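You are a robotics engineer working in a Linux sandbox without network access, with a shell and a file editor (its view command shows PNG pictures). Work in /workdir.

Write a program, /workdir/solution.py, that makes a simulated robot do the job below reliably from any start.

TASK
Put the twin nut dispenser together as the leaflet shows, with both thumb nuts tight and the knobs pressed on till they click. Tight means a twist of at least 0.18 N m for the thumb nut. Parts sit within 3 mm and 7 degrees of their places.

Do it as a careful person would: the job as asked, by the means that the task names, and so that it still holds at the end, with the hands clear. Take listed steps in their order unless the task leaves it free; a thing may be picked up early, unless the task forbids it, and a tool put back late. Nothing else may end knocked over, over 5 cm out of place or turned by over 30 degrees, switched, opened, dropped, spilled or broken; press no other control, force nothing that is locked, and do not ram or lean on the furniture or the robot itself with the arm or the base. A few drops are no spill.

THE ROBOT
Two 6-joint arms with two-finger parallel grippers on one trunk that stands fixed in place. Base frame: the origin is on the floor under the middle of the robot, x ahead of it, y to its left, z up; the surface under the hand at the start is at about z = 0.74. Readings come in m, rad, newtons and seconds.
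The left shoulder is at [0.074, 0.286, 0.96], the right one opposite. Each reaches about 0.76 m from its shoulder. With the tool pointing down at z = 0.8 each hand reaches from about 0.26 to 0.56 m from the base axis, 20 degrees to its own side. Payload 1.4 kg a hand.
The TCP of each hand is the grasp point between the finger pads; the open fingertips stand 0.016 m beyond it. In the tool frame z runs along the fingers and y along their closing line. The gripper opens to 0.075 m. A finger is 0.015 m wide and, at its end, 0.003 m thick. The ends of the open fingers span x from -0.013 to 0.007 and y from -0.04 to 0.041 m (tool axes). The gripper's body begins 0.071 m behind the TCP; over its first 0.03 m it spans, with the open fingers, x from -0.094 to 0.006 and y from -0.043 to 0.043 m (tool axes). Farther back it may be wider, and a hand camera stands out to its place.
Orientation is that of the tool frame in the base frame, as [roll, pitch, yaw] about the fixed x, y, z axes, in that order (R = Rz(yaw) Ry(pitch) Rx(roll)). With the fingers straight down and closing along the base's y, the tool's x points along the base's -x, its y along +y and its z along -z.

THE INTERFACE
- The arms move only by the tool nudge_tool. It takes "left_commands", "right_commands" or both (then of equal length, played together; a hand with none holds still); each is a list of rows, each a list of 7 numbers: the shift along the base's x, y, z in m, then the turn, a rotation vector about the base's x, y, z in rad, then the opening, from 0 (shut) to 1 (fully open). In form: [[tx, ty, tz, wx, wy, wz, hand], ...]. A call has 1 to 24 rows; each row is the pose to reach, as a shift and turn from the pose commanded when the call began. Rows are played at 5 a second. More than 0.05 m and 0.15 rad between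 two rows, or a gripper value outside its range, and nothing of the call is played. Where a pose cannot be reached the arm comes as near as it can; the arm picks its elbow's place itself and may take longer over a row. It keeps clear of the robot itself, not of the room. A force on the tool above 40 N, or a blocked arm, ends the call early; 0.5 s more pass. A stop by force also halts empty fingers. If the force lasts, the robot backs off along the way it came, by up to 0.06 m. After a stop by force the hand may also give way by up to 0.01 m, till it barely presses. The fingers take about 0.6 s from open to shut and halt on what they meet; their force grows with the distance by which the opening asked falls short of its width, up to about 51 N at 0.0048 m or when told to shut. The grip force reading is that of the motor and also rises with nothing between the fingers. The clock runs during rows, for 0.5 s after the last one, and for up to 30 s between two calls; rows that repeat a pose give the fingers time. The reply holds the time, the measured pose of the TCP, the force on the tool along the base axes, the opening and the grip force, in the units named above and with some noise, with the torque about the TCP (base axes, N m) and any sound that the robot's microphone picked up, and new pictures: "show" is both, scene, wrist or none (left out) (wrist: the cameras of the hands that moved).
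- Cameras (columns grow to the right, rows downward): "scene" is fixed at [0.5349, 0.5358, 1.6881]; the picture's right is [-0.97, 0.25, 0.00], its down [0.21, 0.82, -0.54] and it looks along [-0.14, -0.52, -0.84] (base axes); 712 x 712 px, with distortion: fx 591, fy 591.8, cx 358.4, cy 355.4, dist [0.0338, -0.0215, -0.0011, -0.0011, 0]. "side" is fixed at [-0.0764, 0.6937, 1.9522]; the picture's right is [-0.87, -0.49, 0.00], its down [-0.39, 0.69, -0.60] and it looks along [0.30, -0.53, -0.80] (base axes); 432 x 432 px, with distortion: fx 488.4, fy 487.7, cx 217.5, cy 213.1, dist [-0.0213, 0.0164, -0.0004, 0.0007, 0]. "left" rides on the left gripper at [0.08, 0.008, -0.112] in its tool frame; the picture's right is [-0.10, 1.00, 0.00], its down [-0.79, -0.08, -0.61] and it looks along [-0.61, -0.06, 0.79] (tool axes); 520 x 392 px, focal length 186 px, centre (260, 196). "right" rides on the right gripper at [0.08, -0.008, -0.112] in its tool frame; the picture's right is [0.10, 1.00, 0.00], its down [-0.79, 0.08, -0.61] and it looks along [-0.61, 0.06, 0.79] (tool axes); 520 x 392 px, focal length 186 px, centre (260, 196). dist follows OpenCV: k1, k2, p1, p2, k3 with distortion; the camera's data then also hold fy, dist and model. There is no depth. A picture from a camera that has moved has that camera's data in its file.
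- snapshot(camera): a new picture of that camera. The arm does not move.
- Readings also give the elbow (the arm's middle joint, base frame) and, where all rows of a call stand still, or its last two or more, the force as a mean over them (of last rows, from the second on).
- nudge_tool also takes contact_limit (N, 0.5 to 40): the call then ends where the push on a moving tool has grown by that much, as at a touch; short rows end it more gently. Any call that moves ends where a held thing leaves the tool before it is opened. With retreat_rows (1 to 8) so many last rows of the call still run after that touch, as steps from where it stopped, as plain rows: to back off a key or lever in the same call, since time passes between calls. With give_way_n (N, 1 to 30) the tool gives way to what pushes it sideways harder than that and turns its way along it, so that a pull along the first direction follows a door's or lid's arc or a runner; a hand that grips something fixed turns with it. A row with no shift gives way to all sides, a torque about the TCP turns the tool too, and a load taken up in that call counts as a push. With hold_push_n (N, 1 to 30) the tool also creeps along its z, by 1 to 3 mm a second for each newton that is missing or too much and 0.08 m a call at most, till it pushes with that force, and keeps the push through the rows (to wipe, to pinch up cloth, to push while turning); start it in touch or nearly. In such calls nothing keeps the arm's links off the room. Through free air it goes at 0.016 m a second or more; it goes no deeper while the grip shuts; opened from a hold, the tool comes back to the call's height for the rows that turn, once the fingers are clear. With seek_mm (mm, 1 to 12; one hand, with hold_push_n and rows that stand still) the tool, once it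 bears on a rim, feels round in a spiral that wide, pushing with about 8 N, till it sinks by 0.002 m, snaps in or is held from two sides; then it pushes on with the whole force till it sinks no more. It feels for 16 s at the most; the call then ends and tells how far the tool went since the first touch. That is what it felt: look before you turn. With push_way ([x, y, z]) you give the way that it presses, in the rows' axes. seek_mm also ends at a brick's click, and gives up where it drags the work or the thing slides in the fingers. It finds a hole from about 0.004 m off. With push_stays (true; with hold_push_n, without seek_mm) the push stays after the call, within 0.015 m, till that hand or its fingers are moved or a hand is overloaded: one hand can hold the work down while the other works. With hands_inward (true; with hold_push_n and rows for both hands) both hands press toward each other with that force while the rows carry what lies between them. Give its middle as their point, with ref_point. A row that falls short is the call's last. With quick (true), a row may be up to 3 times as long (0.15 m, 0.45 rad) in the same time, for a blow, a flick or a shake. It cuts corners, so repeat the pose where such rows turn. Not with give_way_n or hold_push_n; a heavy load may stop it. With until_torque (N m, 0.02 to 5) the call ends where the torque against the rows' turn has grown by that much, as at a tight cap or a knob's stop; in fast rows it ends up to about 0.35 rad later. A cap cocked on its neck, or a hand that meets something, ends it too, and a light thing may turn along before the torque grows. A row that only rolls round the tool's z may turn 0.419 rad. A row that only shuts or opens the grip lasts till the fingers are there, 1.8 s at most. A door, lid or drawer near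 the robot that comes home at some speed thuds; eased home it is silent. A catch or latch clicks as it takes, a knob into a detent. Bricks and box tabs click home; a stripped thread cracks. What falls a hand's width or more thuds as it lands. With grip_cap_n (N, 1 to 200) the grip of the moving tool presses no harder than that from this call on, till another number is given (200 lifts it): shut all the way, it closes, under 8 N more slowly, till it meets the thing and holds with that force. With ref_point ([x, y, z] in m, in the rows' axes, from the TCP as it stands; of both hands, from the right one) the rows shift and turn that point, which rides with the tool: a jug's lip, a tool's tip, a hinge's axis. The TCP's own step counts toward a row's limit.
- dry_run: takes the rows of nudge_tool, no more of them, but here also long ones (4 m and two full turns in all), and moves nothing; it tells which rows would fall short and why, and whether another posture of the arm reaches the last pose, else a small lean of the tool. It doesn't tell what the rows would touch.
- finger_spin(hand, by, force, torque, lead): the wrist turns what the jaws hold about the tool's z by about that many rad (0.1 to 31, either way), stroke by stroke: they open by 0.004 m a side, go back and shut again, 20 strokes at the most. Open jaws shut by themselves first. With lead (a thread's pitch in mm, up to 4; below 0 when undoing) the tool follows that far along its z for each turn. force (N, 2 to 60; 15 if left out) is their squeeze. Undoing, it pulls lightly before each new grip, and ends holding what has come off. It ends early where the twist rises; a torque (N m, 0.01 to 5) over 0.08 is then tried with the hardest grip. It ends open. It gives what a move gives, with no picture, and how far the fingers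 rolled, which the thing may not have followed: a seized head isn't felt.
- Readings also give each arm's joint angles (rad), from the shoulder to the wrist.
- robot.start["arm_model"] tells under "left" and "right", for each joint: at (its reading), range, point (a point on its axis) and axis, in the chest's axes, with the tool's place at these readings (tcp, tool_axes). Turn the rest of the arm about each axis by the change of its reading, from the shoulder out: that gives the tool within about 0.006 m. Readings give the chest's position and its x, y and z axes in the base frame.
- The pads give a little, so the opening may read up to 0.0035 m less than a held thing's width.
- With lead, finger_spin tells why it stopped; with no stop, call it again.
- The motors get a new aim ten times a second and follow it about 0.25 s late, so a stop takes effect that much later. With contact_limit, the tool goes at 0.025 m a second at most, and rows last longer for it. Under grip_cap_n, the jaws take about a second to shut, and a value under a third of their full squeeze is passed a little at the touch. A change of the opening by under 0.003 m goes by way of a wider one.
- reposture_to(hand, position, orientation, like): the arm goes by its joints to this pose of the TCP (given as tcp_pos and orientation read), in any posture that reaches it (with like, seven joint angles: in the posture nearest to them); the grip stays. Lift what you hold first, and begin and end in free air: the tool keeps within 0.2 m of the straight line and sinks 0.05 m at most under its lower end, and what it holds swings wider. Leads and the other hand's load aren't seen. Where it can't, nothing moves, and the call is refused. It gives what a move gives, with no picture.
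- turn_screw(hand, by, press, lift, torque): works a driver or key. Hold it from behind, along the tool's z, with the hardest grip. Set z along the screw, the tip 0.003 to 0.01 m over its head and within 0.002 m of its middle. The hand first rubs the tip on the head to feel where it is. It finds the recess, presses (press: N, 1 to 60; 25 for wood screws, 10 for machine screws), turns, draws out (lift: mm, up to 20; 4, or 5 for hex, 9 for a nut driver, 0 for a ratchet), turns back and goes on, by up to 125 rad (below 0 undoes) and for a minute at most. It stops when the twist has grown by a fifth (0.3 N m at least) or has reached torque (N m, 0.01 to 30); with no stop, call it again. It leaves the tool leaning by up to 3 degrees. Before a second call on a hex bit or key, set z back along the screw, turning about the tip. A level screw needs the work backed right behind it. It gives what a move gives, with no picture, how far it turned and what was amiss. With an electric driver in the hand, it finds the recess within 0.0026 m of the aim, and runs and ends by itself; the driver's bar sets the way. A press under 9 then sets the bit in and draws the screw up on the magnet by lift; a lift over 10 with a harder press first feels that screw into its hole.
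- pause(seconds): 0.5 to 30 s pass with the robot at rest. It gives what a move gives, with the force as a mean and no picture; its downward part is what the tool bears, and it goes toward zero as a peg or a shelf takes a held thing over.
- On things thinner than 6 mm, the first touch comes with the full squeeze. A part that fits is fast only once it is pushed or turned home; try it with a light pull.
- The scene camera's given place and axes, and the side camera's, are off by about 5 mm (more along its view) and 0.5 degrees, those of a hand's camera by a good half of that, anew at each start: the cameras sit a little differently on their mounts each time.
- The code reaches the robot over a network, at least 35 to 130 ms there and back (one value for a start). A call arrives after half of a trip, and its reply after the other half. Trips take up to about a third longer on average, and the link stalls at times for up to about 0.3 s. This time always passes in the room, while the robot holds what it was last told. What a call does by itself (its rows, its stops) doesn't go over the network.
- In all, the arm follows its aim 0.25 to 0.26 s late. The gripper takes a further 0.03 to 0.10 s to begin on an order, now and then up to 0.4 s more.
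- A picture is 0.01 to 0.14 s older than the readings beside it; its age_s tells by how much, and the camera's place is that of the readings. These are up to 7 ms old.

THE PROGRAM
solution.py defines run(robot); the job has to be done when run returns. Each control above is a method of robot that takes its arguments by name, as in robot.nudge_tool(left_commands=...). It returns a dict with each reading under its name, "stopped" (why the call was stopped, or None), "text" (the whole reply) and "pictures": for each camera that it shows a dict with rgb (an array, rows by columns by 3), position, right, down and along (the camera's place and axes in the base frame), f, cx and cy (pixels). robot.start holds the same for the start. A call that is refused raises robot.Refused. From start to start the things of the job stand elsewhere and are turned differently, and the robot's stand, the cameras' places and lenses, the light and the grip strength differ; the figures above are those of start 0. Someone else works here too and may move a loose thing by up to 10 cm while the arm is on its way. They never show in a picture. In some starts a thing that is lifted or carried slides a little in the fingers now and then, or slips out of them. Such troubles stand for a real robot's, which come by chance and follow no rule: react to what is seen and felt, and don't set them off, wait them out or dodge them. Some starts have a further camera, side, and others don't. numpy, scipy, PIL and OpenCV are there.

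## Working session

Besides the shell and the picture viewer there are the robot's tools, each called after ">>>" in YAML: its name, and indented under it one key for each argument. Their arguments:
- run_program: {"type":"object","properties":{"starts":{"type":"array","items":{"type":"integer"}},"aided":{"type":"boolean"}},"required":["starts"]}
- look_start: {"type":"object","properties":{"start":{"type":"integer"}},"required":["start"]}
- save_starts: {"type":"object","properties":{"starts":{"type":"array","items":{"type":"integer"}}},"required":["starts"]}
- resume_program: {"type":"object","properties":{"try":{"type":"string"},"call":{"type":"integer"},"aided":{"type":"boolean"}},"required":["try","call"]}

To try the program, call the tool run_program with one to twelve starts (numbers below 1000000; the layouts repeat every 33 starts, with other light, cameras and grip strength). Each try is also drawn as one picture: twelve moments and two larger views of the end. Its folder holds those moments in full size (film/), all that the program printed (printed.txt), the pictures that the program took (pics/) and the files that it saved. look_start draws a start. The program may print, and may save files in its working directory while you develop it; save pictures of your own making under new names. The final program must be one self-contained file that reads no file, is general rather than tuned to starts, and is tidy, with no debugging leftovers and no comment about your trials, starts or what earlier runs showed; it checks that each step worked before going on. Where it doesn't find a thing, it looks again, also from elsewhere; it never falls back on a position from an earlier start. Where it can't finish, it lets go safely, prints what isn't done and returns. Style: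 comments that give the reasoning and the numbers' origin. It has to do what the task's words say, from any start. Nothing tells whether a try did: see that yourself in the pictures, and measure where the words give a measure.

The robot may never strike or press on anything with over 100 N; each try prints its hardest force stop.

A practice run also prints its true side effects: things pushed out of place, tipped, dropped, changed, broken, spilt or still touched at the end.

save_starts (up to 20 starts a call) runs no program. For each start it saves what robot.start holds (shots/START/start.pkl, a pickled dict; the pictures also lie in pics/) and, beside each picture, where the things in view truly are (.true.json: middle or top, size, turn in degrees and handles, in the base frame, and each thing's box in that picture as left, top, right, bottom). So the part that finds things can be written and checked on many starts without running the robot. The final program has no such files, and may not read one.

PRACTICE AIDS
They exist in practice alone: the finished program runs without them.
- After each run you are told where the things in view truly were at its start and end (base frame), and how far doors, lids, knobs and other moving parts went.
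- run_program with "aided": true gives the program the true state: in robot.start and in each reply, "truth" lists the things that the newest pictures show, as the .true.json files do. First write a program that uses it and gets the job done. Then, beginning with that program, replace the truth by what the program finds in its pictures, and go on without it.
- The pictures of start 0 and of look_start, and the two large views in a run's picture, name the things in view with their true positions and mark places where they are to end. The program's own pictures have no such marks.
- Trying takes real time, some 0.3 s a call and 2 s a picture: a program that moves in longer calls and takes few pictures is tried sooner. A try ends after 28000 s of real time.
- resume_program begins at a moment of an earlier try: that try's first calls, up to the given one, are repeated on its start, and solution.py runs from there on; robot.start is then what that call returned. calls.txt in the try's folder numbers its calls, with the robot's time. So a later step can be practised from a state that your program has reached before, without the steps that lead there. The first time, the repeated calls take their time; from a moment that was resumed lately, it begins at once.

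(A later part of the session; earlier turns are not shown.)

```bash
cd /workdir; cat src/50_plan.py
```

```text
# ------------------------------------------------------------------ keeping clear

def skin(kind, step=0.03):
    """Points all over a part's boxes, a step apart at the most."""
    return np.vstack([np.stack(np.meshgrid(*[np.linspace(a, b, 2 + int((b - a) / step)) for a, b in box]), -1)
                      .reshape(-1, 3) for box in kind.boxes])


def footprint(kind, pose):
    """Points all over a part as it is seen from above."""
    return np.unique(apply(pose, skin(kind, 0.014))[:, :2].round(3), axis=0)


class Room:
    """All that one arm has to keep clear of: the table, the robot, and the bodies but for those left out."""

    def __init__(self, world, arm, without=(), extra=(), other_arm=True):
        self.arm, self.edge = arm, world.table[0]
        placed_kinds = [(b.kind, b.pose()) for b in world.bodies if b not in without and b.root() is not arm]
        boxes = [(T @ frame(box.mean(1)), np.diff(box)[:, 0] / 2, kind.period == 0)
                 for kind, T in [*placed_kinds, *extra] for box in kind.boxes]
        self.poses, self.halves, self.round = (np.array(x) for x in zip(*boxes))
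        self.other = next(a.balls(a.q, a.width) for a in world.arms.values() if a is not arm) if other_arm else None

    def distance(self, points):
        """Distance of each point (last axis x, y, z) from the nearest body or the table."""
        flat = points.reshape(-1, 3)
        least = flat[:, 2] - TABLE
        for T, half, is_round in zip(self.poses, self.halves, self.round):
            extent = abs(T[:3, :3]) @ half + 0.09
            near = np.flatnonzero(np.all(abs(flat - T[:3, 3]) < extent, axis=1))
            if len(near):
                local = (flat[near] - T[:3, 3]) @ T[:3, :3]
                gap = abs(local) - half
                if is_round:
                    gap = np.c_[np.hypot(local[:, 0], local[:, 1]) - half[0], gap[:, 2]]
                outside = np.linalg.norm(np.maximum(gap, 0), axis=1) + np.minimum(gap.max(1), 0)
                least[near] = np.minimum(least[near], outside)
        return least.reshape(points.shape[:-1])

    def clearance(self, q, width, load=None):
        """Free room round the arm at each of the readings q. load is a held part's kind and pose in the tool."""
        centres, radii = self.arm.balls(q, width)
        if load:
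            points = apply(self.arm.tool(q) @ load[1], skin(load[0]))
            centres, radii = np.concatenate([centres, points], 1), np.r_[radii, np.zeros(points.shape[1])]
        free = self.distance(centres) - radii
        # The robot's own guard takes the hand for thicker than it is, and stops it short of the trunk.
        guarded = np.where(radii > 0, np.maximum(radii, 0.021), 0) + 0.01
        for box in TRUNK.reshape(-1, 3, 2) * MM:
            gap = np.maximum(abs(centres - box.mean(1)) - np.diff(box)[:, 0] / 2, 0)
            free = np.minimum(free, np.linalg.norm(gap, axis=2) - guarded)
        free = free.min(1)
        if self.other:
            spots, sizes = (x[self.other[1] > 0.011] for x in self.other)
            squares = (centres ** 2).sum(2)[..., None] - 2 * centres @ spots.T + (spots ** 2).sum(1)
            free = np.minimum(free, (np.sqrt(np.maximum(squares, 0)) - sizes - radii[:, None]).min((1, 2)) - 0.015)
        return free


def strain(q, spare):
    """A cost that grows as an arm nears its full reach or a joint's end, and is infinite beyond."""
    margin = np.minimum(q - LIMITS[:, 0], LIMITS[:, 1] - q).min(-1)
    cost = 1.5 * ramp(spare, 0.05, 0.008) ** 2 + 3 * ramp(spare, 0.008, 0.003) + ramp(margin, 0.3, 0.06) ** 2
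    cost += 0.08 * q[..., 5] ** 2 + 0.1 * (q[..., 4] - 1.57) ** 2
    return np.where((spare > 0.003) & (margin > 0.06) & (abs(q[..., 0]) < 1.9), cost, np.inf)


def posture_cost(room, poses, shifts, width):
    """The cost of working at each of the tool poses and at these shifts from them.
    Where nothing else will do, the margin round the links may be used up."""
    q, spare = room.arm.solve(np.array([shifted(poses, shift) for shift in shifts]))
    # A camera that is over the robot's deck does not see the table just beyond it.
    cost = strain(q, spare).max(0) + 2 * (apply(poses, (0.08, 0, -0.112))[:, 0] < TRUNK[0, 1] * MM)
    cost += sum(2 * (abs(q[0] - balked).max(1) < 0.25) for balked in room.arm.balked)
    fit = np.flatnonzero(np.isfinite(cost))
    if len(fit):
        free = room.clearance(q[:, fit].reshape(-1, 6), width).reshape(len(shifts), -1).min(0)
        cost[fit] += np.where(free > -4 * MM, 1.5 * ramp(free, 8 * MM, 0) ** 2 + 6 * ramp(free, MM, -4 * MM), np.inf)
    return cost


def between(a, b, step=0.06):
    return np.linspace(a, b, 2 + int(abs(b - a).max() / step))


def route(room, start, goal, width, load=None):
    """Readings to pass on the way from start to goal: the shortest of some detours that keeps 25 mm clear,
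    or as much as the two ends allow. Also gives by how much it falls short of that."""
    arm = room.arm

    def exits(q):
        T = arm.tool(q)
        back = T[:3, 2]
        ways = [EZ, -back, (EZ - back) * 0.7, -back * (1, 1, 0)] + [0.5 * EZ + EX] * bool(load)
        shifts = [d * way for d in (0.04, 0.09, 0.16) for way in ways]
        near, spare = arm.solve(np.array([shifted(T, shift) for shift in shifts]))
        raised = [q - (0, a, 0, 0, 0, 0) for a in (0.12, 0.25, 0.45)]
        folded = [np.r_[q[0], a, b, c, np.pi / 2, q[5] * k] for a, b, c in ((-0.2, 1.75, 1.1), (-0.6, 2.2, 1.0)) for k in (1, 0)]
        return [q, *near[np.isfinite(strain(near, spare))], *raised, *folded]

    ends = arm.tool(np.array([start, goal]))[:, :3, 3]
    given = room.clearance(np.array([start, goal]), width, load)

    def shortfall(a, b):
        q = between(a, b)
        away = np.linalg.norm(arm.tool(q)[:, None, :3, 3] - ends, axis=2)
        needed = np.minimum(0.025, (given - 2 * MM + 0.2 * away).min(1))
        return max((needed - room.clearance(q, width, load)).max(), 0)

    def length(a, b):
        plain = np.max(abs(b - a) * (1.5, 1.5, 1.2, 1, 1, 1)) + 0.2 * norm(b - a)
        if not load:
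            return plain
        # A part that falls bounces the farther the higher it was, so it is carried low and well inside the table's edge.
        x, _, z = apply(arm.tool(between(a, b, 0.15)) @ load[1], load[0].middle).T
        return plain * (1 + 6 * ramp(x - room.edge - 0.6 * (z - TABLE), 0.06, -0.06).mean())

    outs = [(q, shortfall(start, q)) for q in exits(start)]
    ins = [(q, shortfall(q, goal)) for q in exits(goal)]
    ways = sorted(((length(start, a) + length(a, b) + length(b, goal) + 300 * max(lack_a, lack_b), i, j)
                   for i, (a, lack_a) in enumerate(outs) for j, (b, lack_b) in enumerate(ins)))
    best = np.inf, None, None
    for cost, i, j in ways:
        if cost >= best[0]:
            break
        lacks = [outs[i][1], shortfall(outs[i][0], ins[j][0]), ins[j][1]]
        if cost + 300 * lacks[1] < best[0]:
            best = cost + 300 * lacks[1], [start, outs[i][0], ins[j][0], goal], lacks
    # In a tight spot, the two stations are then moved about at random for as long as that helps.
    _, path, lacks = best
    random = np.random.default_rng(0)
    for trial in range(240):
        if max(lacks) < 3 * MM:
            break
        k = 1 + trial % 2
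        T = nudged(arm.tool(path[k]), random.random() * random.standard_normal(6) * spread(50, 12))
        q, spare = arm.solve(T)
        if np.isfinite(strain(q, spare)):
            both = [shortfall(path[k - 1], q), shortfall(q, path[k + 1])]
            if norm(both) < norm(lacks[k - 1:k + 1]):
                path[k], lacks[k - 1:k + 1] = q, both
    return path[1:], max(lacks)


# ------------------------------------------------------------------ grips

class Grip:
    """A way to hold a part: the fingers close to width round the point (x, y), with their tips at height tip
    (mm; the part lies as rest says). The fingers point by tilt toward yaw, which is across the closing line.
    clumsy is what it costs to put the part into its seat with this grip."""

    def __init__(self, tip, width, tilt, yaw=90, x=0, y=0, gap=10, clumsy=0.0, rest=np.eye(4)):
        lean = tilt * DEG
        below = 9 * np.cos(lean) + (7.4 if tilt > 0 else 3) * abs(np.sin(lean))
        self.T = inverse(rest) @ at(x, y, tip + below) @ hinge(2, yaw * DEG) @ hinge(1, -lean) @ DOWN @ inverse(PINCH)
        self.width, self.opening = width * MM, min((width + 2 * gap) * MM, OPEN)
        self.ajar = min(self.opening, self.width + 0.012)
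        self.tilt, self.cost, self.clumsy, self.up = tilt, ((tilt - 12) / 45) ** 2, clumsy, rest[2, :3]


def leaning(first, last, step=6, **how):
    return [Grip(tilt=tilt, **how) for tilt in range(first, last + 1, step)]


LID_GRIPS = leaning(-6, 66, tip=13.5, width=35.2) + leaning(-6, 66, tip=13.5, width=13, yaw=0)
TICKET_GRIPS = (leaning(-30, 66, tip=24, width=54)
                + [g for yaw in (0, 180) for g in leaning(0, 66, tip=28, width=3.4, yaw=yaw, clumsy=0.5)])
GRIPS = {
    # The stand is held by the plate, once that is screwed on.
    STAND: [g for yaw in (0, 180) for g in leaning(-12, 48, tip=POST_TOP - 4, width=54, yaw=yaw)]
    + [g for yaw in (90, -90) for g in leaning(-12, 48, tip=POST_TOP, width=62.4, yaw=yaw)],
    CUP: leaning(-6, 60, tip=27, width=54),
    # With a finger in each square hole, the plate hangs in balance and the camera sees both studs.
    PLATE: leaning(-6, 54, tip=2, width=62.4) + leaning(-6, 48, tip=2, width=54, yaw=0, clumsy=5),
    NUT: leaning(0, 54, tip=3.5, width=24.6),
    HOUSING: leaning(-6, 66, tip=44, width=58) + leaning(48, 60, tip=46, width=58, y=-14, clumsy=1)
    + [g for x in (-16, 16) for g in leaning(-6, 66, tip=44, width=48, yaw=0, x=x, clumsy=1)],
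    # By the two upper vanes: the lower ones leave the fingers no room in the housing.
    WHEEL: leaning(-6, 54, tip=7, width=21.7, gap=8) + leaning(-6, 54, tip=7, width=21.7, gap=8, yaw=-90),
    # Unless the tool leans well over, the knob hides from the camera the shaft that it has to go on.
    KNOB: leaning(-30, 12, tip=3.5, width=28.5, clumsy=5) + leaning(18, 18, tip=3.5, width=28.5, clumsy=0.8)
    + leaning(24, 54, tip=3.5, width=28.5),
    # From a tool that leans far over, the camera no longer has the hopper's foot in view.
    HOPPER: leaning(-6, 48, tip=88, width=55.3, yaw=0) + leaning(54, 54, tip=88, width=55.3, yaw=0, clumsy=2)
    + leaning(60, 78, tip=88, width=55.3, yaw=0, clumsy=8)
    + [g for x in (-41.5, 41.5) for first, last, clumsy in ((-6, 48, 0.5), (54, 66, 8))
       for g in leaning(first, last, tip=88, width=2.5, x=x, gap=12, clumsy=clumsy)],
    RED_LID: LID_GRIPS, GREEN_LID: LID_GRIPS, RED_TICKET: TICKET_GRIPS, GREEN_TICKET: TICKET_GRIPS}
# Held by its near end, a hopper reaches farthest.
RAKE_GRIPS = leaning(30, 72, tip=88, width=55.3, yaw=0, x=-26)
# Grips (tip, width, y) for each way of lying toppled, from either side. A hopper on its broad side is taken by a wall.
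RESCUES = {kind: [g for rest, (tip, width, y) in zip(TOPPLED[kind], places) for yaw in (90, -90) if width
                  for g in leaning(-54, 54, 12, tip=tip, width=width, y=y, yaw=yaw, rest=rest, clumsy=12)]
           for kind, places in {CUP: [(15, 53, -12), (24, 47.5, 0)], NUT: [(3.5, 24.6, -1.7), (3.5, 24.6, -2.5), (1.5, 24.6, 0)],
                                KNOB: [(5, 28.5, 3), (5, 28.5, 0)], HOUSING: [(14, 58, -13), (19, 48, -5), (22, 58, 0)],
                                HOPPER: [(0, 0, 0), (55, 55.3, -25)], RED_TICKET: [(-0.5, 54, -9), (-0.5, 54, 9)],
                                GREEN_TICKET: [(-0.5, 54, -9), (-0.5, 54, 9)]}.items()}
# A lid on its back is pinched at its raised edge to be turned over; by its plug, it can only be moved.
RESCUES.update(dict.fromkeys(LIDS, [
    g for yaw in (0, 180) for g in leaning(-48, 48, 12, tip=37, width=11.8, y=8, yaw=yaw, gap=8, rest=lying(RED_LID, 90), clumsy=np.inf)
    + leaning(-36, 36, 12, tip=20, width=49.5, yaw=yaw, gap=5, rest=lying(RED_LID, 180), clumsy=np.inf)]))


def likenesses(kind):
    """The turns about its z that leave a part as it was."""
    return hinge(2, np.arange(0, 2 * np.pi - 0.01, kind.period or 15 * DEG))


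def grip_costs(room, grips, poses, shifts, release):
    """For each grip, the cost of holding a part at the best of these like poses and at shifts from it, and that pose."""
    costs = np.full((len(grips), len(poses)), np.inf)
    widths = np.array([g.ajar if release else g.opening for g in grips])
    for width in set(widths):
        rows = np.flatnonzero(widths == width)
        tools = np.array([poses @ grips[k].T for k in rows])
        costs[rows] = posture_cost(room, tools.reshape(-1, 4, 4), [0 * EZ, *shifts], width).reshape(len(rows), -1)
    return costs.min(1), poses[costs.argmin(1)]


# ------------------------------------------------------------------ carrying

HOVER = 0.018


class Seat:
    """Where a part belongs on its support, and how far (mm) it travels there after it could first touch.
    The support is a body, the seat of one, or None for the table, over which the part may have to be drawn by drag."""

    def __init__(self, kind, support, local, entry=0, drag=None):
        self.kind, self.support, self.local, self.entry, self.drag, self.body = kind, support, local, entry * MM, drag, None

    @property
    def parent(self):
        return getattr(self.support, "body", None) or self.support

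    def pose(self):
        return self.parent.pose() @ self.local if self.parent else self.local

    def shifts(self):
        """Where else the hand has to be able to take the part."""
        if self.parent:
            return [(self.entry + HOVER) * self.pose()[:3, 2]]
        return [0.035 * EZ] + ([] if self.drag is None else [self.drag / 2, self.drag])

    def offset(self, body):
        return step_of(inverse(self.pose()) @ body.pose())

    def tilt(self, body):
        """How far the body leans out of true; a wheel may turn on its shaft."""
        return norm(self.offset(body)[[3, 5] if self.kind is WHEEL else [3, 4]])


def free_spots(world, others, shape, taboo):
    """Places on the table, spread before the two arms, where a footprint has room between the others (a tree of points).
    taboo is a point and a distance to keep from it."""
    x0, x1, y0, y1 = world.table
    front = max(x0, 0.19) - shape[:, 0].min() + 0.015
    grid = np.mgrid[front:0.6:0.015, max(y0 + 0.1, -0.6):min(y1 - 0.1, 0.6):0.015].reshape(2, -1).T
    points = grid[:, None] + shape
    free = others.query(points, distance_upper_bound=0.06)[0].min(1)
    if taboo:
        free = np.minimum(free, np.linalg.norm(points - taboo[0][:2], axis=2).min(1) - taboo[1])
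    spots = []
    for wish in (0.36, 0), (0.27, 0), (0.36, 0.16), (0.36, -0.16), (0.42, 0.35), (0.42, -0.35), (0.52, 0.2), (0.52, -0.2):
        cost = np.linalg.norm(grid - wish, axis=1) / 0.1 + 2 * ramp(free, 0.06, 0.014) + 99 * (free < 0.014)
        if cost.min() < 9 and all(norm(grid[cost.argmin()] - spot) > 0.04 for spot in spots):
            spots.append(grid[cost.argmin()])
    return spots


class Carriage:
    """Plans how a part gets to its seat: by which arm and grip, and where it is put down to be taken anew."""

    def __init__(self, world, body, shunned=(), grips=None):
        self.world, self.body, self.place = world, body, Seat(body.kind, None, body.pose())
        self.grips = grips or GRIPS[body.kind] + RESCUES.get(body.kind, []) * body.fallen
        self.holds = [(arm, grip) for arm in world.arms.values() for grip in self.grips]
        self.own = np.array([grip.cost + 0.4 * shunned.count((body, arm, grip)) for arm, grip in self.holds])
        self.taking, self.here = self.suppose().costs(self.place)

    def suppose(self, without=(), extra=()):
        """From now on the costs are those without some bodies, and with extra shapes."""
        self.rooms = [Room(self.world, arm, [self.body, *without], extra, other_arm=False) for arm in self.world.arms.values()]
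        return self

    def costs(self, seat):
        """For each hold, the cost of taking the part from a seat or bringing it there, and its best like pose."""
        pose, kind = seat.pose(), self.body.kind
        tables = [grip_costs(room, self.grips, pose @ likenesses(kind), seat.shifts(), bool(seat.parent)) for room in self.rooms]
        costs, poses = (np.concatenate(column) for column in zip(*tables))
        if seat.parent:
            costs += [grip.clumsy for _, grip in self.holds]
        elif pose[2, 2] < 0.9 and seat is not self.place:
            costs += 1
        if any(norm(b.middle() - apply(pose, kind.middle)) < 0.012 for b in self.world.bodies if b is not self.body):
            costs += np.inf
        return costs, poses

    def ease(self, *seats):
        return sum(self.costs(seat)[0].min() for seat in seats)

    def direct(self, seat):
        return (self.taking + self.own + self.costs(seat)[0]).min()

    def stations(self, taboo=None, toppled=False):
        """Seats on the table; a part that has fallen may have to be turned over in steps."""
        kind, seats = self.body.kind, []
        others = KDTree(np.vstack([footprint(b.kind, b.pose()) for b in self.world.bodies if b is not self.body]))
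        # With a finger under it, a lid is let go of aslant, and drops flat.
        for rest in rests(kind, toppled) + [lying(kind, 45)] * (toppled and kind in LIDS):
            period = kind.period if abs(rest[2, 2]) > 0.9 else 2 * np.pi
            for T in hinge(2, np.arange(0, period - 0.01 if period else 0.1, 30 * DEG)) @ rest:
                spots = free_spots(self.world, others, footprint(kind, T), taboo)
                seats += [Seat(kind, None, shifted(T, (x, y, TABLE))) for x, y in spots[:8 if rest[2, 2] > 0.9 else 3]]
        return seats

    def first_leg(self, goals, detour=np.inf, pockets=()):
        """The first leg of the best way to one of the goals: its cost, arm and grip, the like pose to take the part
        at, the one to bring it to, and that seat. detour is the cost of putting it down at a station on the way."""
        seats, tables = list(goals), [self.costs(seat) for seat in goals]
        costs = np.array([table[0] for table in tables])
        # Of several goals, those are better that leave more ways to take the part again.
        onward = np.minimum(costs, 3).mean(1)
        onward -= onward.min()
        # A part that is taken up from its side hangs badly in the fingers, so it had better be stood up first.
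        rash = 12 * self.body.toppled()
        if (self.taking + self.own + costs).min() + rash > detour + 0.5 and np.isfinite(self.taking).any():
            seats += [*pockets, *self.stations(toppled=self.body.toppled())]
            tables += [self.costs(seat) for seat in seats[len(goals):]]
            costs, onward = np.array([table[0] for table in tables]), np.r_[onward, [np.inf] * (len(seats) - len(goals))]
            for _ in range(3):
                onward = np.minimum(onward, detour + (costs + self.own + (costs + onward[:, None]).min(0)).min(1))
        total = self.taking + self.own + costs + onward[:, None]
        total[:len(goals)] += rash
        i, k = np.unravel_index(total.argmin(), total.shape)
        return total[i, k], *self.holds[k], self.here[k], tables[i][1][k], seats[i]
```

```bash
cd /workdir; cat src/80_job.py
```

```text
# ------------------------------------------------------------------ the job

# The radius that the stand sweeps as it turns.
SWEPT = 0.152


class Job(Hands):
    def __init__(self, robot):
        super().__init__(robot, World(robot.start))
        # Holds that have been tried, parts that have been put down on the way, and those sought in vain.
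        self.shunned, self.detours, self.sought = [], [], []
        self.tight, self.turns = [], 0

        def pair(kinds, x, y, z, entry):
            return [Seat(kind, self.world.stand, at(s * x, y, z), entry) for s, kind in zip((-1, 1), kinds)]

        # The seats, step by step as the leaflet has them. Left is at -x. A nut slides on as far as its thread.
        wheels, hoppers = pair([WHEEL] * 2, STATION, 0, 124.2, 31), pair([HOPPER] * 2, STATION, 0, 130, 8)
        self.steps = [
            pair([CUP] * 2, STATION, 0, DECK, 7),
            [Seat(PLATE, self.world.stand, at(0, 0, POST_TOP), STUD_TOP - POST_TOP)],
            pair([NUT] * 2, STUD, 0, STUD_TOP - 6, 6),
            pair([HOUSING] * 2, STATION, 0, PLATE_TOP - 23, 23),
            wheels,
            [Seat(KNOB, seat, at(0, -32, 0) @ hinge(0, np.pi / 2), 12.7) for seat in wheels],
            hoppers,
            [Seat(kind, seat, at(0, 0, 100), 8) for kind, seat in zip((RED_LID, GREEN_LID), hoppers)],
            pair(TICKETS, STATION, -57, DECK, 10)]
        self.seats = sum(self.steps, [])
        # A ticket cannot be taken up from the table, so it changes hands in a slot or in the rack.
        self.pockets = self.steps[-1] + [Seat(b.kind, b.parent, b.local, 10) for b in self.world.kit if b.kind in TICKETS]

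    def loose(self, *kinds):
        return [b for b in self.world.bodies if b.kind in kinds and all(seat.body is not b for seat in self.seats)]

    def lying(self):
        """The parts that are still on the table."""
        return [body for body in self.loose(*{seat.kind for seat in self.seats}) if not body.parent]

    def unfilled(self, steps):
        return [(seat.kind, seat.pose()) for seats in steps for seat in seats if not seat.body]

    def match(self, seats):
        """Plans for the parts and their seats, the best first: twins go where the two of them get most easily.
        The harder ticket goes first, while the other's slot is free to help."""
        plans = {body: Carriage(self.world, body, self.shunned) for seat in seats for body in self.loose(seat.kind)}
        costs = {(body, seat): min(plans[body].direct(seat), 6 + 9 * np.isinf(plans[body].taking).all())
                 for seat in seats for body in self.loose(seat.kind)}

        def total(pair):
            others = sum(cost for (b, s), cost in costs.items() if b is not pair[0] and s is not pair[1])
            return (0.99 if pair[0].kind in TICKETS else 1.01) * costs[pair] + others

        return [(plans[body], seat) for body, seat in sorted(costs, key=total)]

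    def fetch(self, body, arm, grip, here):
        self.world.belief.attach(body, body.parent, here)
        self.shunned.append((body, arm, grip))
        self.pick(arm, body, grip)

    def carry(self, body, arm, grip, here, there, seat):
        self.fetch(body, arm, grip, here)
        if seat.parent:
            seat.local = inverse(seat.parent.pose()) @ there
            self.insert(arm, seat)
        else:
            self.put_down(arm, there)

    def put_away(self, arm):
        """Empties a hand: a ticket goes back where it came from, anything else to the nearest good place."""
        body = arm.held
        if body.kind in TICKETS and body.source:
            return self.insert(arm, body.source)
        plan = Carriage(self.world, body, grips=[arm.grip])
        k = plan.holds.index((arm, arm.grip))
        costs, poses = min(map(plan.costs, plan.stations(toppled=body.fallen)),
                           key=lambda table: table[0][k] + norm((table[1][k] - body.pose())[:3, 3]))
        self.put_down(arm, poses[k])

    def set_aside(self, body, taboo=None):
        """Takes a part to a free place, from which it can be fetched even when the dispenser is whole."""
        plan = Carriage(self.world, body, self.shunned).suppose(extra=self.unfilled(self.steps))
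        stations = plan.stations(taboo)
        cost, *leg = plan.first_leg(stations) if stations and self.detours.count(body) < 3 else [np.inf]
        if np.isfinite(cost):
            self.carry(body, *leg)
            self.detours.append(body)
        return np.isfinite(cost)

    def foresee(self):
        """Sets aside a part that the growing dispenser would shut in. Tells whether there was one."""
        for k, seats in enumerate(self.steps):
            gone = self.loose(*{seat.kind for seat in sum(self.steps[:k], [])})
            for body in self.loose(*{seat.kind for seat in seats}):
                if not body.parent and norm(body.middle() - self.world.stand.middle()) < 0.3:
                    plan = Carriage(self.world, body)
                    later = plan.suppose(gone, self.unfilled(self.steps[:k + 1])).ease(plan.place)
                    if later > max(2.5, plan.taking.min() + 1) and self.set_aside(body):
                        return True
        return False

    def unblock(self, plan, seat):
        """Sets aside a part that is in the hand's way to another one, or to its seat. Tells whether there was one."""
        for place in plan.place, seat:
            cost, point = plan.suppose().ease(place), place.pose()[:3, 3]
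            for body in self.lying() if cost > 3.5 else ():
                if (body is not plan.body and norm(body.middle() - point) < 0.3
                        and plan.suppose([body]).ease(place) < min(cost, 12) - 2 and self.set_aside(body, (point, 0.2))):
                    return True
        plan.suppose()
        return False

    def rake(self, body):
        """One move toward getting at a low part that lies out of reach: an open hopper is set over it (over a lid's
        handle) and draws it nearer. Tells whether there was a way."""
        world, plan, pose = self.world, Carriage(self.world, body), body.pose()
        foot = TABLE + (0.018 if body.kind in LIDS else 0.006)

        def passes(kind, start, drag):
            # The shapes are raised a little, so that the table does not count.
            points = apply(shifted(start, 0.008 * EZ), skin(kind))
            return plan.rooms[0].distance(points + np.linspace(0, 1, 12)[:, None, None] * drag).min() > 0.007

        drags = [length * T[:3, 0] for length in (0.07, 0.12, 0.17, 0.23) for T in hinge(2, np.arange(48) * 7.5 * DEG)]
        ends = sorted((plan.ease(Seat(body.kind, None, shifted(pose, drag * 0.85))) + 8 * norm(drag), k)
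                      for k, drag in enumerate(drags) if passes(body.kind, pose, drag))
        hoods = [planar(*body.middle()[:2], foot, yaw) for yaw in np.arange(9) * 20 * DEG]
        goals = [Seat(HOPPER, None, hood, drag=drags[k]) for cost, k in ends if cost < 5 for hood in hoods
                 if passes(HOPPER, hood, drags[k])][:30]
        legs = [(hopper, *Carriage(world, hopper, self.shunned, GRIPS[HOPPER] + RAKE_GRIPS).first_leg(goals, 3))
                for hopper in self.lying() if hopper.kind is HOPPER and goals]
        hopper, cost, arm, grip, here, there, seat = min(legs, key=lambda leg: leg[1], default=[np.inf] * 7)
        if np.isinf(cost):
            return False
        self.detours.append(body)
        if seat.drag is None:
            self.carry(hopper, arm, grip, here, there, seat)
        else:
            self.fetch(hopper, arm, grip, here)
            self.draw(arm, body, there, seat.drag)
            self.put_away(arm)
            body.trust = 0
        return True

    def clear_round(self, body):
        """Sets aside the nearest part that may be in a rake's way. Tells whether there was one."""
        place = body.middle()
        others = sorted((b for b in self.lying() if b is not body), key=lambda b: norm(b.middle() - place))
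        return any(self.set_aside(b, (place, 0.2)) for b in others if norm(b.middle() - place) < 0.2)

    def gather(self):
        """Rakes in a part that hardly any grip reaches, even with the other loose parts gone. Tells whether it did."""
        for body in self.lying():
            if body.kind in (NUT, KNOB, *LIDS) and self.detours.count(body) < 5:
                plan = Carriage(self.world, body)
                if plan.taking.min() > 5.5 and plan.suppose(self.lying()).ease(plan.place) > 5.5:
                    if self.rake(body) or np.isinf(plan.taking).all() and self.clear_round(body):
                        return True
        return False

    def advance(self, seats):
        """Carries one part one leg of its way."""
        world = self.world
        needed = [body for body in world.kit if body.kind in [seat.kind for seat in seats]]
        self.confirm(needed)
        # All that may be in the way is looked for, but only what is needed now has to be found.
        others = [body for body in world.missing() if body not in self.sought]
        self.locate(others, needed=False)
        self.sought += [body for body in others if not body.trust]
        self.locate([world.stand, *needed])
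        if self.foresee() or self.gather():
            return
        for plan, seat in self.match(seats):
            body = plan.body
            if self.unblock(plan, seat):
                return
            cost, *leg = plan.first_leg([seat], 3 + 2 * self.detours.count(body), self.pockets * (body.kind in TICKETS))
            if np.isfinite(cost):
                self.carry(body, *leg)
                if leg[-1] is seat:
                    seat.body = body
                else:
                    self.detours.append(body)
                return
        raise Trouble("no grip takes the %s to its place" % seats[0].kind.name)

    def face_front(self):
        """One move toward a stand that faces the robot: it turns round the nearest point that has room for that."""
        world = self.world
        self.turns += 1
        self.locate([world.stand])
        pose = world.stand.pose()
        turn, here = wrap(-np.pi / 2 - yaw_of(pose)), pose[:2, 3]
        grid = here + np.mgrid[-0.1:0.045:0.01, -0.08:0.085:0.01].reshape(2, -1).T
        free = {b: KDTree(apply(b.pose(), skin(b.kind))[:, :2]).query(grid)[0] - SWEPT for b in world.bodies
                if not b.parent and b is not world.stand}
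        cost = np.linalg.norm(grid - here, axis=1) / 0.03 + 30 * ramp(grid[:, 0] - world.table[0], 0.13, 0.08)
        # Far from the arms, a hand has to lean over and cannot turn far.
        cost += 6 * ramp(np.min([np.linalg.norm(grid - arm.foot[:2], axis=1) for arm in world.arms.values()], 0), 0.46, 0.6)
        cost += sum((30 if body.kind in SCENERY else 3) * ramp(room, 0.022, 0) for body, room in free.items())
        for body, room in free.items():
            if room[cost.argmin()] < 0.008 and body.kind not in SCENERY and self.set_aside(body, (grid[cost.argmin()], SWEPT + 0.02)):
                return
        turns = np.linspace(0, turn, 2 + int(abs(turn) / (8 * DEG)))
        places = here + np.outer(ramp(abs(turns), 0, 22 * DEG), grid[cost.argmin()] - here)
        self.twirl(np.array([planar(*place, TABLE, yaw_of(pose) + t) for place, t in zip(places, turns)]))

    def screw(self, seat):
        nut = seat.body
        bottom = Seat(NUT, seat.parent, shifted(seat.local, -6 * MM * EZ))
        self.locate([self.world.stand])
        tight, height = self.tighten(nut, bottom), bottom.offset(nut)[2]
        if height > 4.5 * MM:
            seat.body = None
            raise Trouble("the thumb nut has not caught its thread")
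        if not tight or height > 2.5 * MM:
            raise Trouble("the thumb nut is not tight")
        self.tight.append(seat)
        seat.local = bottom.local
        self.world.belief.impose(nut, bottom.pose(), spread(0.3, (0.5, 0.5, np.inf)), bottom.pose())

    def recover(self):
        """After a mishap: empties the hands and takes them clear."""
        for arm in self.world.arms.values():
            body, seat, arm.load = arm.held, arm.target, np.zeros(6)
            if body and not arm.holds() and seat and norm(seat.offset(body)[:2]) < 0.012:
                # It may have dropped into its seat; if so, it is taken from there and put in properly.
                self.leave(arm, seat)
            elif body and not arm.holds():
                arm.held = None
                self.world.mislay(body)
                self.fingers(arm, arm.grip.opening)
            elif not body and arm.opening == 0:
                self.let_go(arm, min(arm.width + 0.016, OPEN))
                self.withdraw(arm)
            if arm.astray:
                self.travel(arm, polar(arm, *PARK))
                self.regain(arm)
            if arm.held:
                self.put_away(arm)
        for seat in self.seats:
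            if seat.body and not seat.body.parent:
                seat.body = None

    def undone(self):
        return [seat for seat in self.seats if not seat.body or (seat.kind is NUT and seat not in self.tight)]

    def proceed(self):
        """Makes the next move in the leaflet's order."""
        undone = self.undone()
        seats = next([seat for seat in step if seat in undone] for step in self.steps if undone[0] in step)
        screwed = [seat for seat in seats if seat.body]
        # Knobs and tickets go on from the front, so the stand has to face the robot. The plate gives a hold
        # to turn it by until the housings cover it.
        askew = abs(wrap(yaw_of(self.world.stand.pose()) + np.pi / 2)) > (12 if self.turns else 45) * DEG
        if screwed:
            self.screw(screwed[0])
        elif seats[0].kind is HOUSING and len(seats) == 2 and askew and self.turns < 14:
            self.face_front()
        else:
            self.advance(seats)

    def whole(self):
        """Sees, with the hands clear, that the lids are still on: they rest on all the rest, and go first if that is
        knocked. A seated lid fits by 0.6 or more, an empty place not at all."""
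        self.park(*self.world.arms.values())
        views = [self.look(camera) for camera in self.fixed_cameras()]

        def gone(body):
            return max((seen[body] for seen in views if body in seen), default=1) < 0.2

        lids = [seat.body for seat in self.seats if seat.kind in LIDS and gone(seat.body)]
        for body in lids + [lid.parent for lid in lids if gone(lid.parent)]:
            self.world.mislay(body)
        return not lids

    def assemble(self):
        """Goes on, clearing up after each mishap, for as long as that gets the work further."""
        self.survey()
        least, patience, last = np.inf, 0, Trouble("the parts do not get to their places")
        while True:
            if len(self.undone()) < least:
                least, patience = len(self.undone()), 30
            if patience <= 0:
                raise last
            try:
                self.recover()
                if self.undone():
                    self.proceed()
                elif self.whole():
                    return
                patience -= 1
            except (Trouble, ValueError) as trouble:
                last, patience = trouble, patience - 3

    def finish(self):
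        """Leaves the hands empty and clear of the work."""
        for _ in range(4):
            try:
                self.recover()
                return self.park(*self.world.arms.values())
            except Exception as trouble:
                print("While clearing up: %s." % trouble)


def run(robot):
    cv2.setNumThreads(1)
    job = Job(robot)
    try:
        job.assemble()
        print("The dispenser is put together.")
    except Exception as trouble:
        print("Not finished: %s. Still to do: %s." % (trouble, ", ".join(seat.kind.name for seat in job.undone())))
    job.finish()
```

```bash
cd /workdir; sed -n 20,60p src/25_arm.py; grep -n "\] \* \|\]) \* \|\.get([^)]*) \* " src/*.py | grep -v "MM\|DEG" | cut -c1-190; sed -n 314,398p runs/043_start322/log.txt | cut -c1-170
```

```text
        return self.parent.pose() @ self.local if self.parent else self.local

    def correct(self, step):
        self.local = self.local @ stepped(step)

    def root(self):
        return self.parent.root() if self.parent else self


class Body(Node):
    """A thing on the table. trust tells how well the latest pictures bore it out; at 0 its place is not known."""

    def __init__(self, kind, local, parent=None):
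        super().__init__(local, parent)
        self.kind, self.trust, self.fallen = kind, 0.0, False
        # The seat that holds it fast, the one that it was last taken from, and where it was sought in vain.
        self.home, self.source, self.refuted = None, None, []

    def middle(self):
        return apply(self.pose(), self.kind.middle)

    def shape(self):
        return self.kind.mesh, self.pose()

    def toppled(self):
        return not self.parent and self.local[2, 2] < 0.9


class Belief:
    """One Kalman filter over the arms' errors, the cameras' mounts and the parts' poses."""

    SIZE = 2 * 21 + 6 * (4 + 20)

    def __init__(self):
        self.P = np.zeros((self.SIZE, self.SIZE))
        self.nodes = []

    def add(self, node, sd):
        start = self.nodes[-1].slot.stop if self.nodes else 0
        node.slot = slice(start, start + len(sd))
        self.nodes.append(node)
src/10_geom.py:123:    corners = np.array([[1, -1], [1, 1], [-1, 1], [-1, -1], [1, -1]]) * [w / 2, d / 2] + [x, y]
src/20_parts.py:126:    return [frame(kind.rest * EZ)] * (kind not in TICKETS) + (TOPPLED.get(kind, []) if fallen else [])
src/25_arm.py:118:BAND = np.array([7, 17, 12, 12, 10, 8]) * 1e-3
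src/25_arm.py:119:SCATTER = np.array([2.5, 4, 6, 3, 2.5, 2]) * 1e-3
src/25_arm.py:267:                + [(CAMERA_CASE, frames[5])] * (not own_camera))
src/30_vision.py:135:        nearness = (w[0] + w[1] + w[2]) * (np.minimum(np.minimum(w[0], w[1]), w[2]) > -1e-4)
src/30_vision.py:162:        self.own = start + t[:, None] * (end - start)
src/30_vision.py:193:        parallel = abs((self.normal[others] * self.normal[:, None]).sum(2)) > 0.9
src/30_vision.py:205:        tangent = way[:, :2] * self.local[:, 2:] - self.local[:, :2] * way[:, 2:]
src/30_vision.py:206:        self.normal = tangent[:, ::-1] * [-1, 1] / (np.linalg.norm(tangent, axis=1, keepdims=True) + 1e-12)
src/30_vision.py:211:        G = np.c_[self.normal, -(self.normal * x).sum(1, keepdims=True) / z] * view.f / z @ view.T[:3, :3].T
src/30_vision.py:218:        line = self.pixel[:, None] + s[:, None] * self.normal[:, None]
src/30_vision.py:219:        along = (self.normal[:, ::-1] * [-1, 1])[:, None]
src/30_vision.py:252:        weight = (self.length * np.where(self.clear, 0.5, np.where(self.plain, 1, 0.4)))[pick] * pick.step
src/30_vision.py:348:        H, g = H[:6, :6] - np.outer(H[:6, 6], H[6, :6]) / H[6, 6], g[:6] - H[:6, 6] * g[6] / H[6, 6]
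src/30_vision.py:351:        sight = np.r_[pivot - self.view.T[:3, 3], 0, 0, 0] * (0.05 if body.root() is self.camera.root() else 0.01)
src/35_search.py:17:    looks += [0.5] * np.sum(clear & (owner > 0) & (depth > local[framed, 2]))
src/35_search.py:27:    out = (np.roll(points, -1, 0) - np.roll(points, 1, 0))[:, ::-1] * (1, -1)
src/35_search.py:108:        sd = spread((6, 45, 0), 0) if kind is LEAFLET else spread(np.array([1, 1, 0]) * (4 + 50 * kind.radius), (0, 0, turn))
src/40_world.py:131:                seen[body] = fit.support[body] * ramp(colour, 0.1, 0.45)
src/40_world.py:179:                    judged.trust += weight[body] * (seen[body] - judged.trust) * (1 if judged is body else 0.5)
src/50_plan.py:97:        ways = [EZ, -back, (EZ - back) * 0.7, -back * (1, 1, 0)] + [0.5 * EZ + EX] * bool(load)
src/50_plan.py:101:        folded = [np.r_[q[0], a, b, c, np.pi / 2, q[5] * k] for a, b, c in ((-0.2, 1.75, 1.1), (-0.6, 2.2, 1.0)) for k in (1, 0)]
src/50_plan.py:279:        self.grips = grips or GRIPS[body.kind] + RESCUES.get(body.kind, []) * body.fallen
src/50_plan.py:313:        for rest in rests(kind, toppled) + [lying(kind, 45)] * (toppled and kind in LIDS):
src/50_plan.py:333:            costs, onward = np.array([table[0] for table in tables]), np.r_[onward, [np.inf] * (len(seats) - len(goals))]
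src/60_motion.py:109:            miss = np.clip(arm.command[j] - arm.q[j] - arm.sag[j] - ways[j] * arm.band[j], -2 * BAND[j], 2 * BAND[j])
src/60_motion.py:113:            arm.sag[j] = np.clip(arm.sag[j] + gain[0] * miss, -SAG[j], SAG[j])
src/60_motion.py:114:            arm.band[j] = np.clip(arm.band[j] + gain[1] * miss, 0.5 * BAND[j], 1.8 * BAND[j])
src/60_motion.py:177:        ways = [way / norm(way) for way in (EZ, EZ - T[:3, 2], -T[:3, 2], 0.01 * EZ - T[:3, 2] * (1, 1, 0))]
src/60_motion.py:191:            self.send({arm: commands[arm][rows] for arm in ends}, {arm: [OPEN] * len(rows) for arm in ends},
src/70_hands.py:58:        self.shut(arm, body, grip, 0.6 * HANDLING[body.kind][0] * (body.toppled() and body.kind in (HOPPER, HOUSING)))
src/70_hands.py:75:        self.play(arm, [arm.q + arm.sag] * 2, [0, opening])
src/70_hands.py:85:        place = shifted(pose, (body.pose() - pose)[:3, 3] * (1, 1, 0))
src/70_hands.py:120:            A = J[:, joints] * weights[:, None]
src/70_hands.py:123:            scatter = (J[:2] - np.outer(J[:2] @ turn, J[2]))[:, joints] * SCATTER[joints]
src/70_hands.py:135:        sight = apply(inverse(seat.pose()), self.world.cameras[arm.name].pose()[:3, 3]) * (1, 1, 0)
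src/70_hands.py:155:        loads = 0.6 * push * size * ahead @ give[:2] - push * give[2] + 0.2 * np.sin(1.9 * t) * give[5] * (seat.kind.period > 0)
src/80_job.py:20:        wheels, hoppers = pair([WHEEL] * 2, STATION, 0, 124.2, 31), pair([HOPPER] * 2, STATION, 0, 130, 8)
src/80_job.py:22:            pair([CUP] * 2, STATION, 0, DECK, 7),
src/80_job.py:24:            pair([NUT] * 2, STUD, 0, STUD_TOP - 6, 6),
src/80_job.py:25:            pair([HOUSING] * 2, STATION, 0, PLATE_TOP - 23, 23),
src/80_job.py:124:            return plan.rooms[0].distance(points + np.linspace(0, 1, 12)[:, None, None] * drag).min() > 0.007
src/80_job.py:134:        hopper, cost, arm, grip, here, there, seat = min(legs, key=lambda leg: leg[1], default=[np.inf] * 7)
== red ticket call 475 t 1017.5 cpu 116
  pick red ticket right tilt 48 w 54.0 at [0.635 -0.349 0.769] trust 0.88
    477 look ticket 1.00  e-t [-1.2 2.9 -1.0] tilt 0
    479 steer 1 from 3.6 [-1.4 -1.1 -0.2 -0.7 0.2 0.2]
    482 look ticket 0.99  e-t [-0.9 3.6 -0.4] tilt 0
    width 53.5 in hand [1.6 -0.1 1.8 -0.1 -0.7 -0.1]
    484 look ticket 0.98 stand 0.92 off [2.4 1.8 28.5 0.4 0.3 0.1] e-t [-0.1 0.9 -0.5] tilt 0
    487 steer 2 from 6.0 [1.5 0.3 13.6 -0.3 1.2 -0.2]
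    488 look ticket 0.97 stand 0.75 off [-0.1 -0.3 13.2 -0.2 1.4 -0.0] e-t [-0.1 2.0 0.2] tilt 2
    494 steer 6 from 1.8 [0.9 0.4 12.8 0.4 3.3 0.7]
    495 RUB from [4.4 0.9 9.2 0.5 3.0 0.3] rounds 4 True [28.1 -7.4 -8.3 -1.7 -0.1 -1.1]
    499 enter True [28.1 -7.4 -8.3 -1.7 -0.1 -1.1]
    500 look ticket 1.00 stand 0.90 off [9.1 -15.3 -6.2 -15.9 -2.1 0.4] e-t [0.3 -0.0 0.0] tilt 14
    sink False [9.1 -15.3 -6.2 -15.9 -2.1 0.4] sag [4 -3 14 19 11 25] band [9 25 17 15 13 13]
    501 look ticket 0.97 stand 0.83 off [14.5 -19.1 17.6 -16.9 -2.7 0.4] e-t [-0.3 0.8 0.7] tilt 15
    504 steer 2 from 15.3 [-1.1 1.2 13.9 0.6 1.6 1.2]
    505 look ticket 0.93 stand 0.86 off [-2.6 -1.3 14.5 -1.9 1.9 1.5] e-t [-0.4 1.4 0.4] tilt 5
    508 steer 3 from 1.3 [-2.3 -0.4 14.9 -1.6 2.6 0.8]
    509 RUB from [-0.7 -0.6 10.1 -1.8 2.3 0.8] rounds 2 True [6.8 -6.8 3.7 -3.1 1.0 1.3]
    511 enter True [6.8 -6.8 3.7 -3.1 1.0 1.3]
    512 look ticket 0.96 stand 0.88 off [6.3 -9.1 0.9 -16.8 -0.6 -0.4] e-t [-0.3 1.4 0.0] tilt 18
    sink False [6.3 -9.1 0.9 -16.8 -0.6 -0.4] sag [5 -4 -1 20 15 26] band [9 23 16 13 18 13]
    513 look ticket 0.98 stand 0.74 off [4.1 -7.6 24.3 -17.9 0.1 -0.2] e-t [-0.3 1.2 1.3] tilt 17
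    516 steer 2 from 8.6 [6.0 -1.3 9.0 -3.2 -0.6 0.3]
    517 look ticket 0.93 stand 0.62 off [6.4 -2.6 10.7 -4.9 -0.6 0.8] e-t [-0.3 -0.4 0.7] tilt 3
  TROUBLE 519 the arm fell short
    526 regain
    528 look ticket 0.97 rack -1.00 off [0.3 12.1 59.4 6.0 -0.4 0.5] e-t [-0.5 2.4 -0.7] tilt 7
  STOP 531 stopped in row 5 (right hand): the force on the tool passed its limit at 42 N (the readings are from after the stop); the commanded pose is now the measured on
  TROUBLE 532 stopped in row 5 (right hand): the force on the tool passed its limit at 42 N (the readings are from after the stop); the commanded pose is now the measured
  TROUBLE 534 the arm fell short
    540 regain
    541 look ticket 0.97 rack -1.00 off [-0.2 15.0 58.7 8.9 -0.5 0.1] e-t [-0.9 2.3 -0.6] tilt 10
    544 steer 2 from 35.7 [-0.3 17.9 45.1 4.9 -0.7 0.0]
    545 look ticket 0.97 rack -1.00 off [-0.2 18.3 45.4 5.2 -0.6 -0.2] e-t [-1.0 1.9 -5.8] tilt 6
    551 steer 6 from 31.7 [2.0 17.9 41.9 4.5 -2.7 -1.6]
    552 look ticket 0.96 rack -1.00 off [2.1 18.6 41.7 4.8 -2.6 -1.8] e-t [-0.5 1.3 -8.5] tilt 7
  STOP 553 stopped in row 5 (right hand): the arm was blocked (hand on something outside); the commanded pose is now the measured one
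  TROUBLE 554 stopped in row 5 (right hand): the arm was blocked (hand on something outside); the commanded pose is now the measured one
  TROUBLE 556 the arm fell short
    562 regain
    563 look ticket 0.97 rack -1.00 off [-0.2 5.5 44.6 3.3 -0.9 -0.3] e-t [-1.1 1.8 -0.5] tilt 4
    566 steer 2 from 25.2 [2.1 19.1 47.0 6.9 -1.8 -0.0]
    567 look ticket 0.96 rack -1.00 off [2.2 19.4 46.4 7.0 -1.8 -0.1] e-t [-1.1 1.4 -8.8] tilt 8
  STOP 572 stopped in row 5 (right hand): the arm was blocked (hand on something outside); the commanded pose is now the measured one
  TROUBLE 573 stopped in row 5 (right hand): the arm was blocked (hand on something outside); the commanded pose is now the measured one
  TROUBLE 575 the arm fell short
    581 regain
    582 look ticket 0.98 rack -1.00 off [0.0 4.4 44.0 3.1 -0.8 -0.2] e-t [-0.9 1.8 -1.1] tilt 4
    585 steer 2 from 25.2 [0.9 17.4 46.1 6.2 -1.3 -0.0]
    586 look ticket 0.97 rack -1.00 off [1.7 18.2 45.5 6.4 -1.4 -0.2] e-t [-1.5 2.3 -7.7] tilt 8
    592 steer 6 from 31.7 [3.3 19.3 40.7 4.2 -1.2 -0.3]
    593 look ticket 0.96 rack -1.00 off [3.1 19.4 40.0 4.2 -1.2 -0.3] e-t [-1.1 1.3 -9.1] tilt 6
  STOP 594 stopped in row 5 (right hand): the arm was blocked (hand on something outside); the commanded pose is now the measured one
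  TROUBLE 595 stopped in row 5 (right hand): the arm was blocked (hand on something outside); the commanded pose is now the measured one
  STOP 596 stopped in row 23 (right hand): the held thing left the tool; the commanded pose is now the measured one
  HEARD 596 thud
  TROUBLE 597 stopped in row 23 (right hand): the held thing left the tool; the commanded pose is now the measured one
    604 regain
== red ticket call 604 t 1254.4 cpu 131
  inspect [0.255 -0.418 0.761] 0.55
  pick red ticket right tilt 30 w 54.0 at [0.471 -0.513 0.742] trust 0.80
    609 look ticket 1.00  e-t(abs) [-4.2 -5.8 -0.2]
    611 steer 1 from 7.0 [-1.9 -0.8 1.6 0.1 -1.1 -0.1]
    613 steer 1 from 4.8 [-0.2 -0.5 -0.9 -0.0 0.4 -0.1]
    615 look ticket 1.00  e-t [1.4 3.8 0.7] tilt 91
    width 53.3 in hand [-0.3 0.0 1.3 -0.1 -0.8 0.1]
  put down [0.294 0.162 0.742]
    617 look ticket 1.00  e-t [-0.0 -1.5 -0.8] tilt 90
    620 look ticket 1.00  e-t(abs) [-1.8 -4.2 -0.3]
== red ticket call 620 t 1289.2 cpu 138
  pick red ticket left tilt -30 w 54.0 at [0.305 0.181 0.742] trust 0.85
    623 look ticket 1.00  e-t(abs) [-2.2 -4.9 -0.2]
    628 steer 3 from 8.7 [-1.4 -4.7 -2.6 -0.4 0.7 0.5]
    630 look ticket 0.98  e-t [-0.2 -1.6 1.0] tilt 91
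    width 53.3 in hand [1.5 0.1 2.8 -0.1 -0.4 0.1]
    633 look ticket 0.98 stand 0.88 off [1.2 -0.4 23.0 0.4 0.7 -0.8] e-t [-0.0 -0.5 0.0] tilt 1
    635 steer 1 from 5.3 [2.5 2.2 15.2 0.1 -0.2 -0.6]
    636 look ticket 0.95 stand 0.89 off [2.8 2.7 15.1 0.8 -0.2 -0.6] e-t [0.2 -0.5 0.1] tilt 0
    637 steer 1 from 1.9 [2.5 1.5 14.3 0.5 -0.5 -0.3]
    638 enter True [-1.0 -0.3 6.4 -0.1 0.5 -0.4]
    639 look ticket 0.98 stand 0.92 off [-0.5 0.1 0.3 -1.0 -0.1 0.3] e-t [-0.0 -0.6 0.3] tilt 2
    sink True [-0.5 0.1 0.3 -1.0 -0.1 0.3] 
    leave
    641 look ticket 0.97 off [-0.5 -0.0 0.3 -1.0 -0.0 0.9] e-t [0.1 0.3 0.2] tilt 0
```

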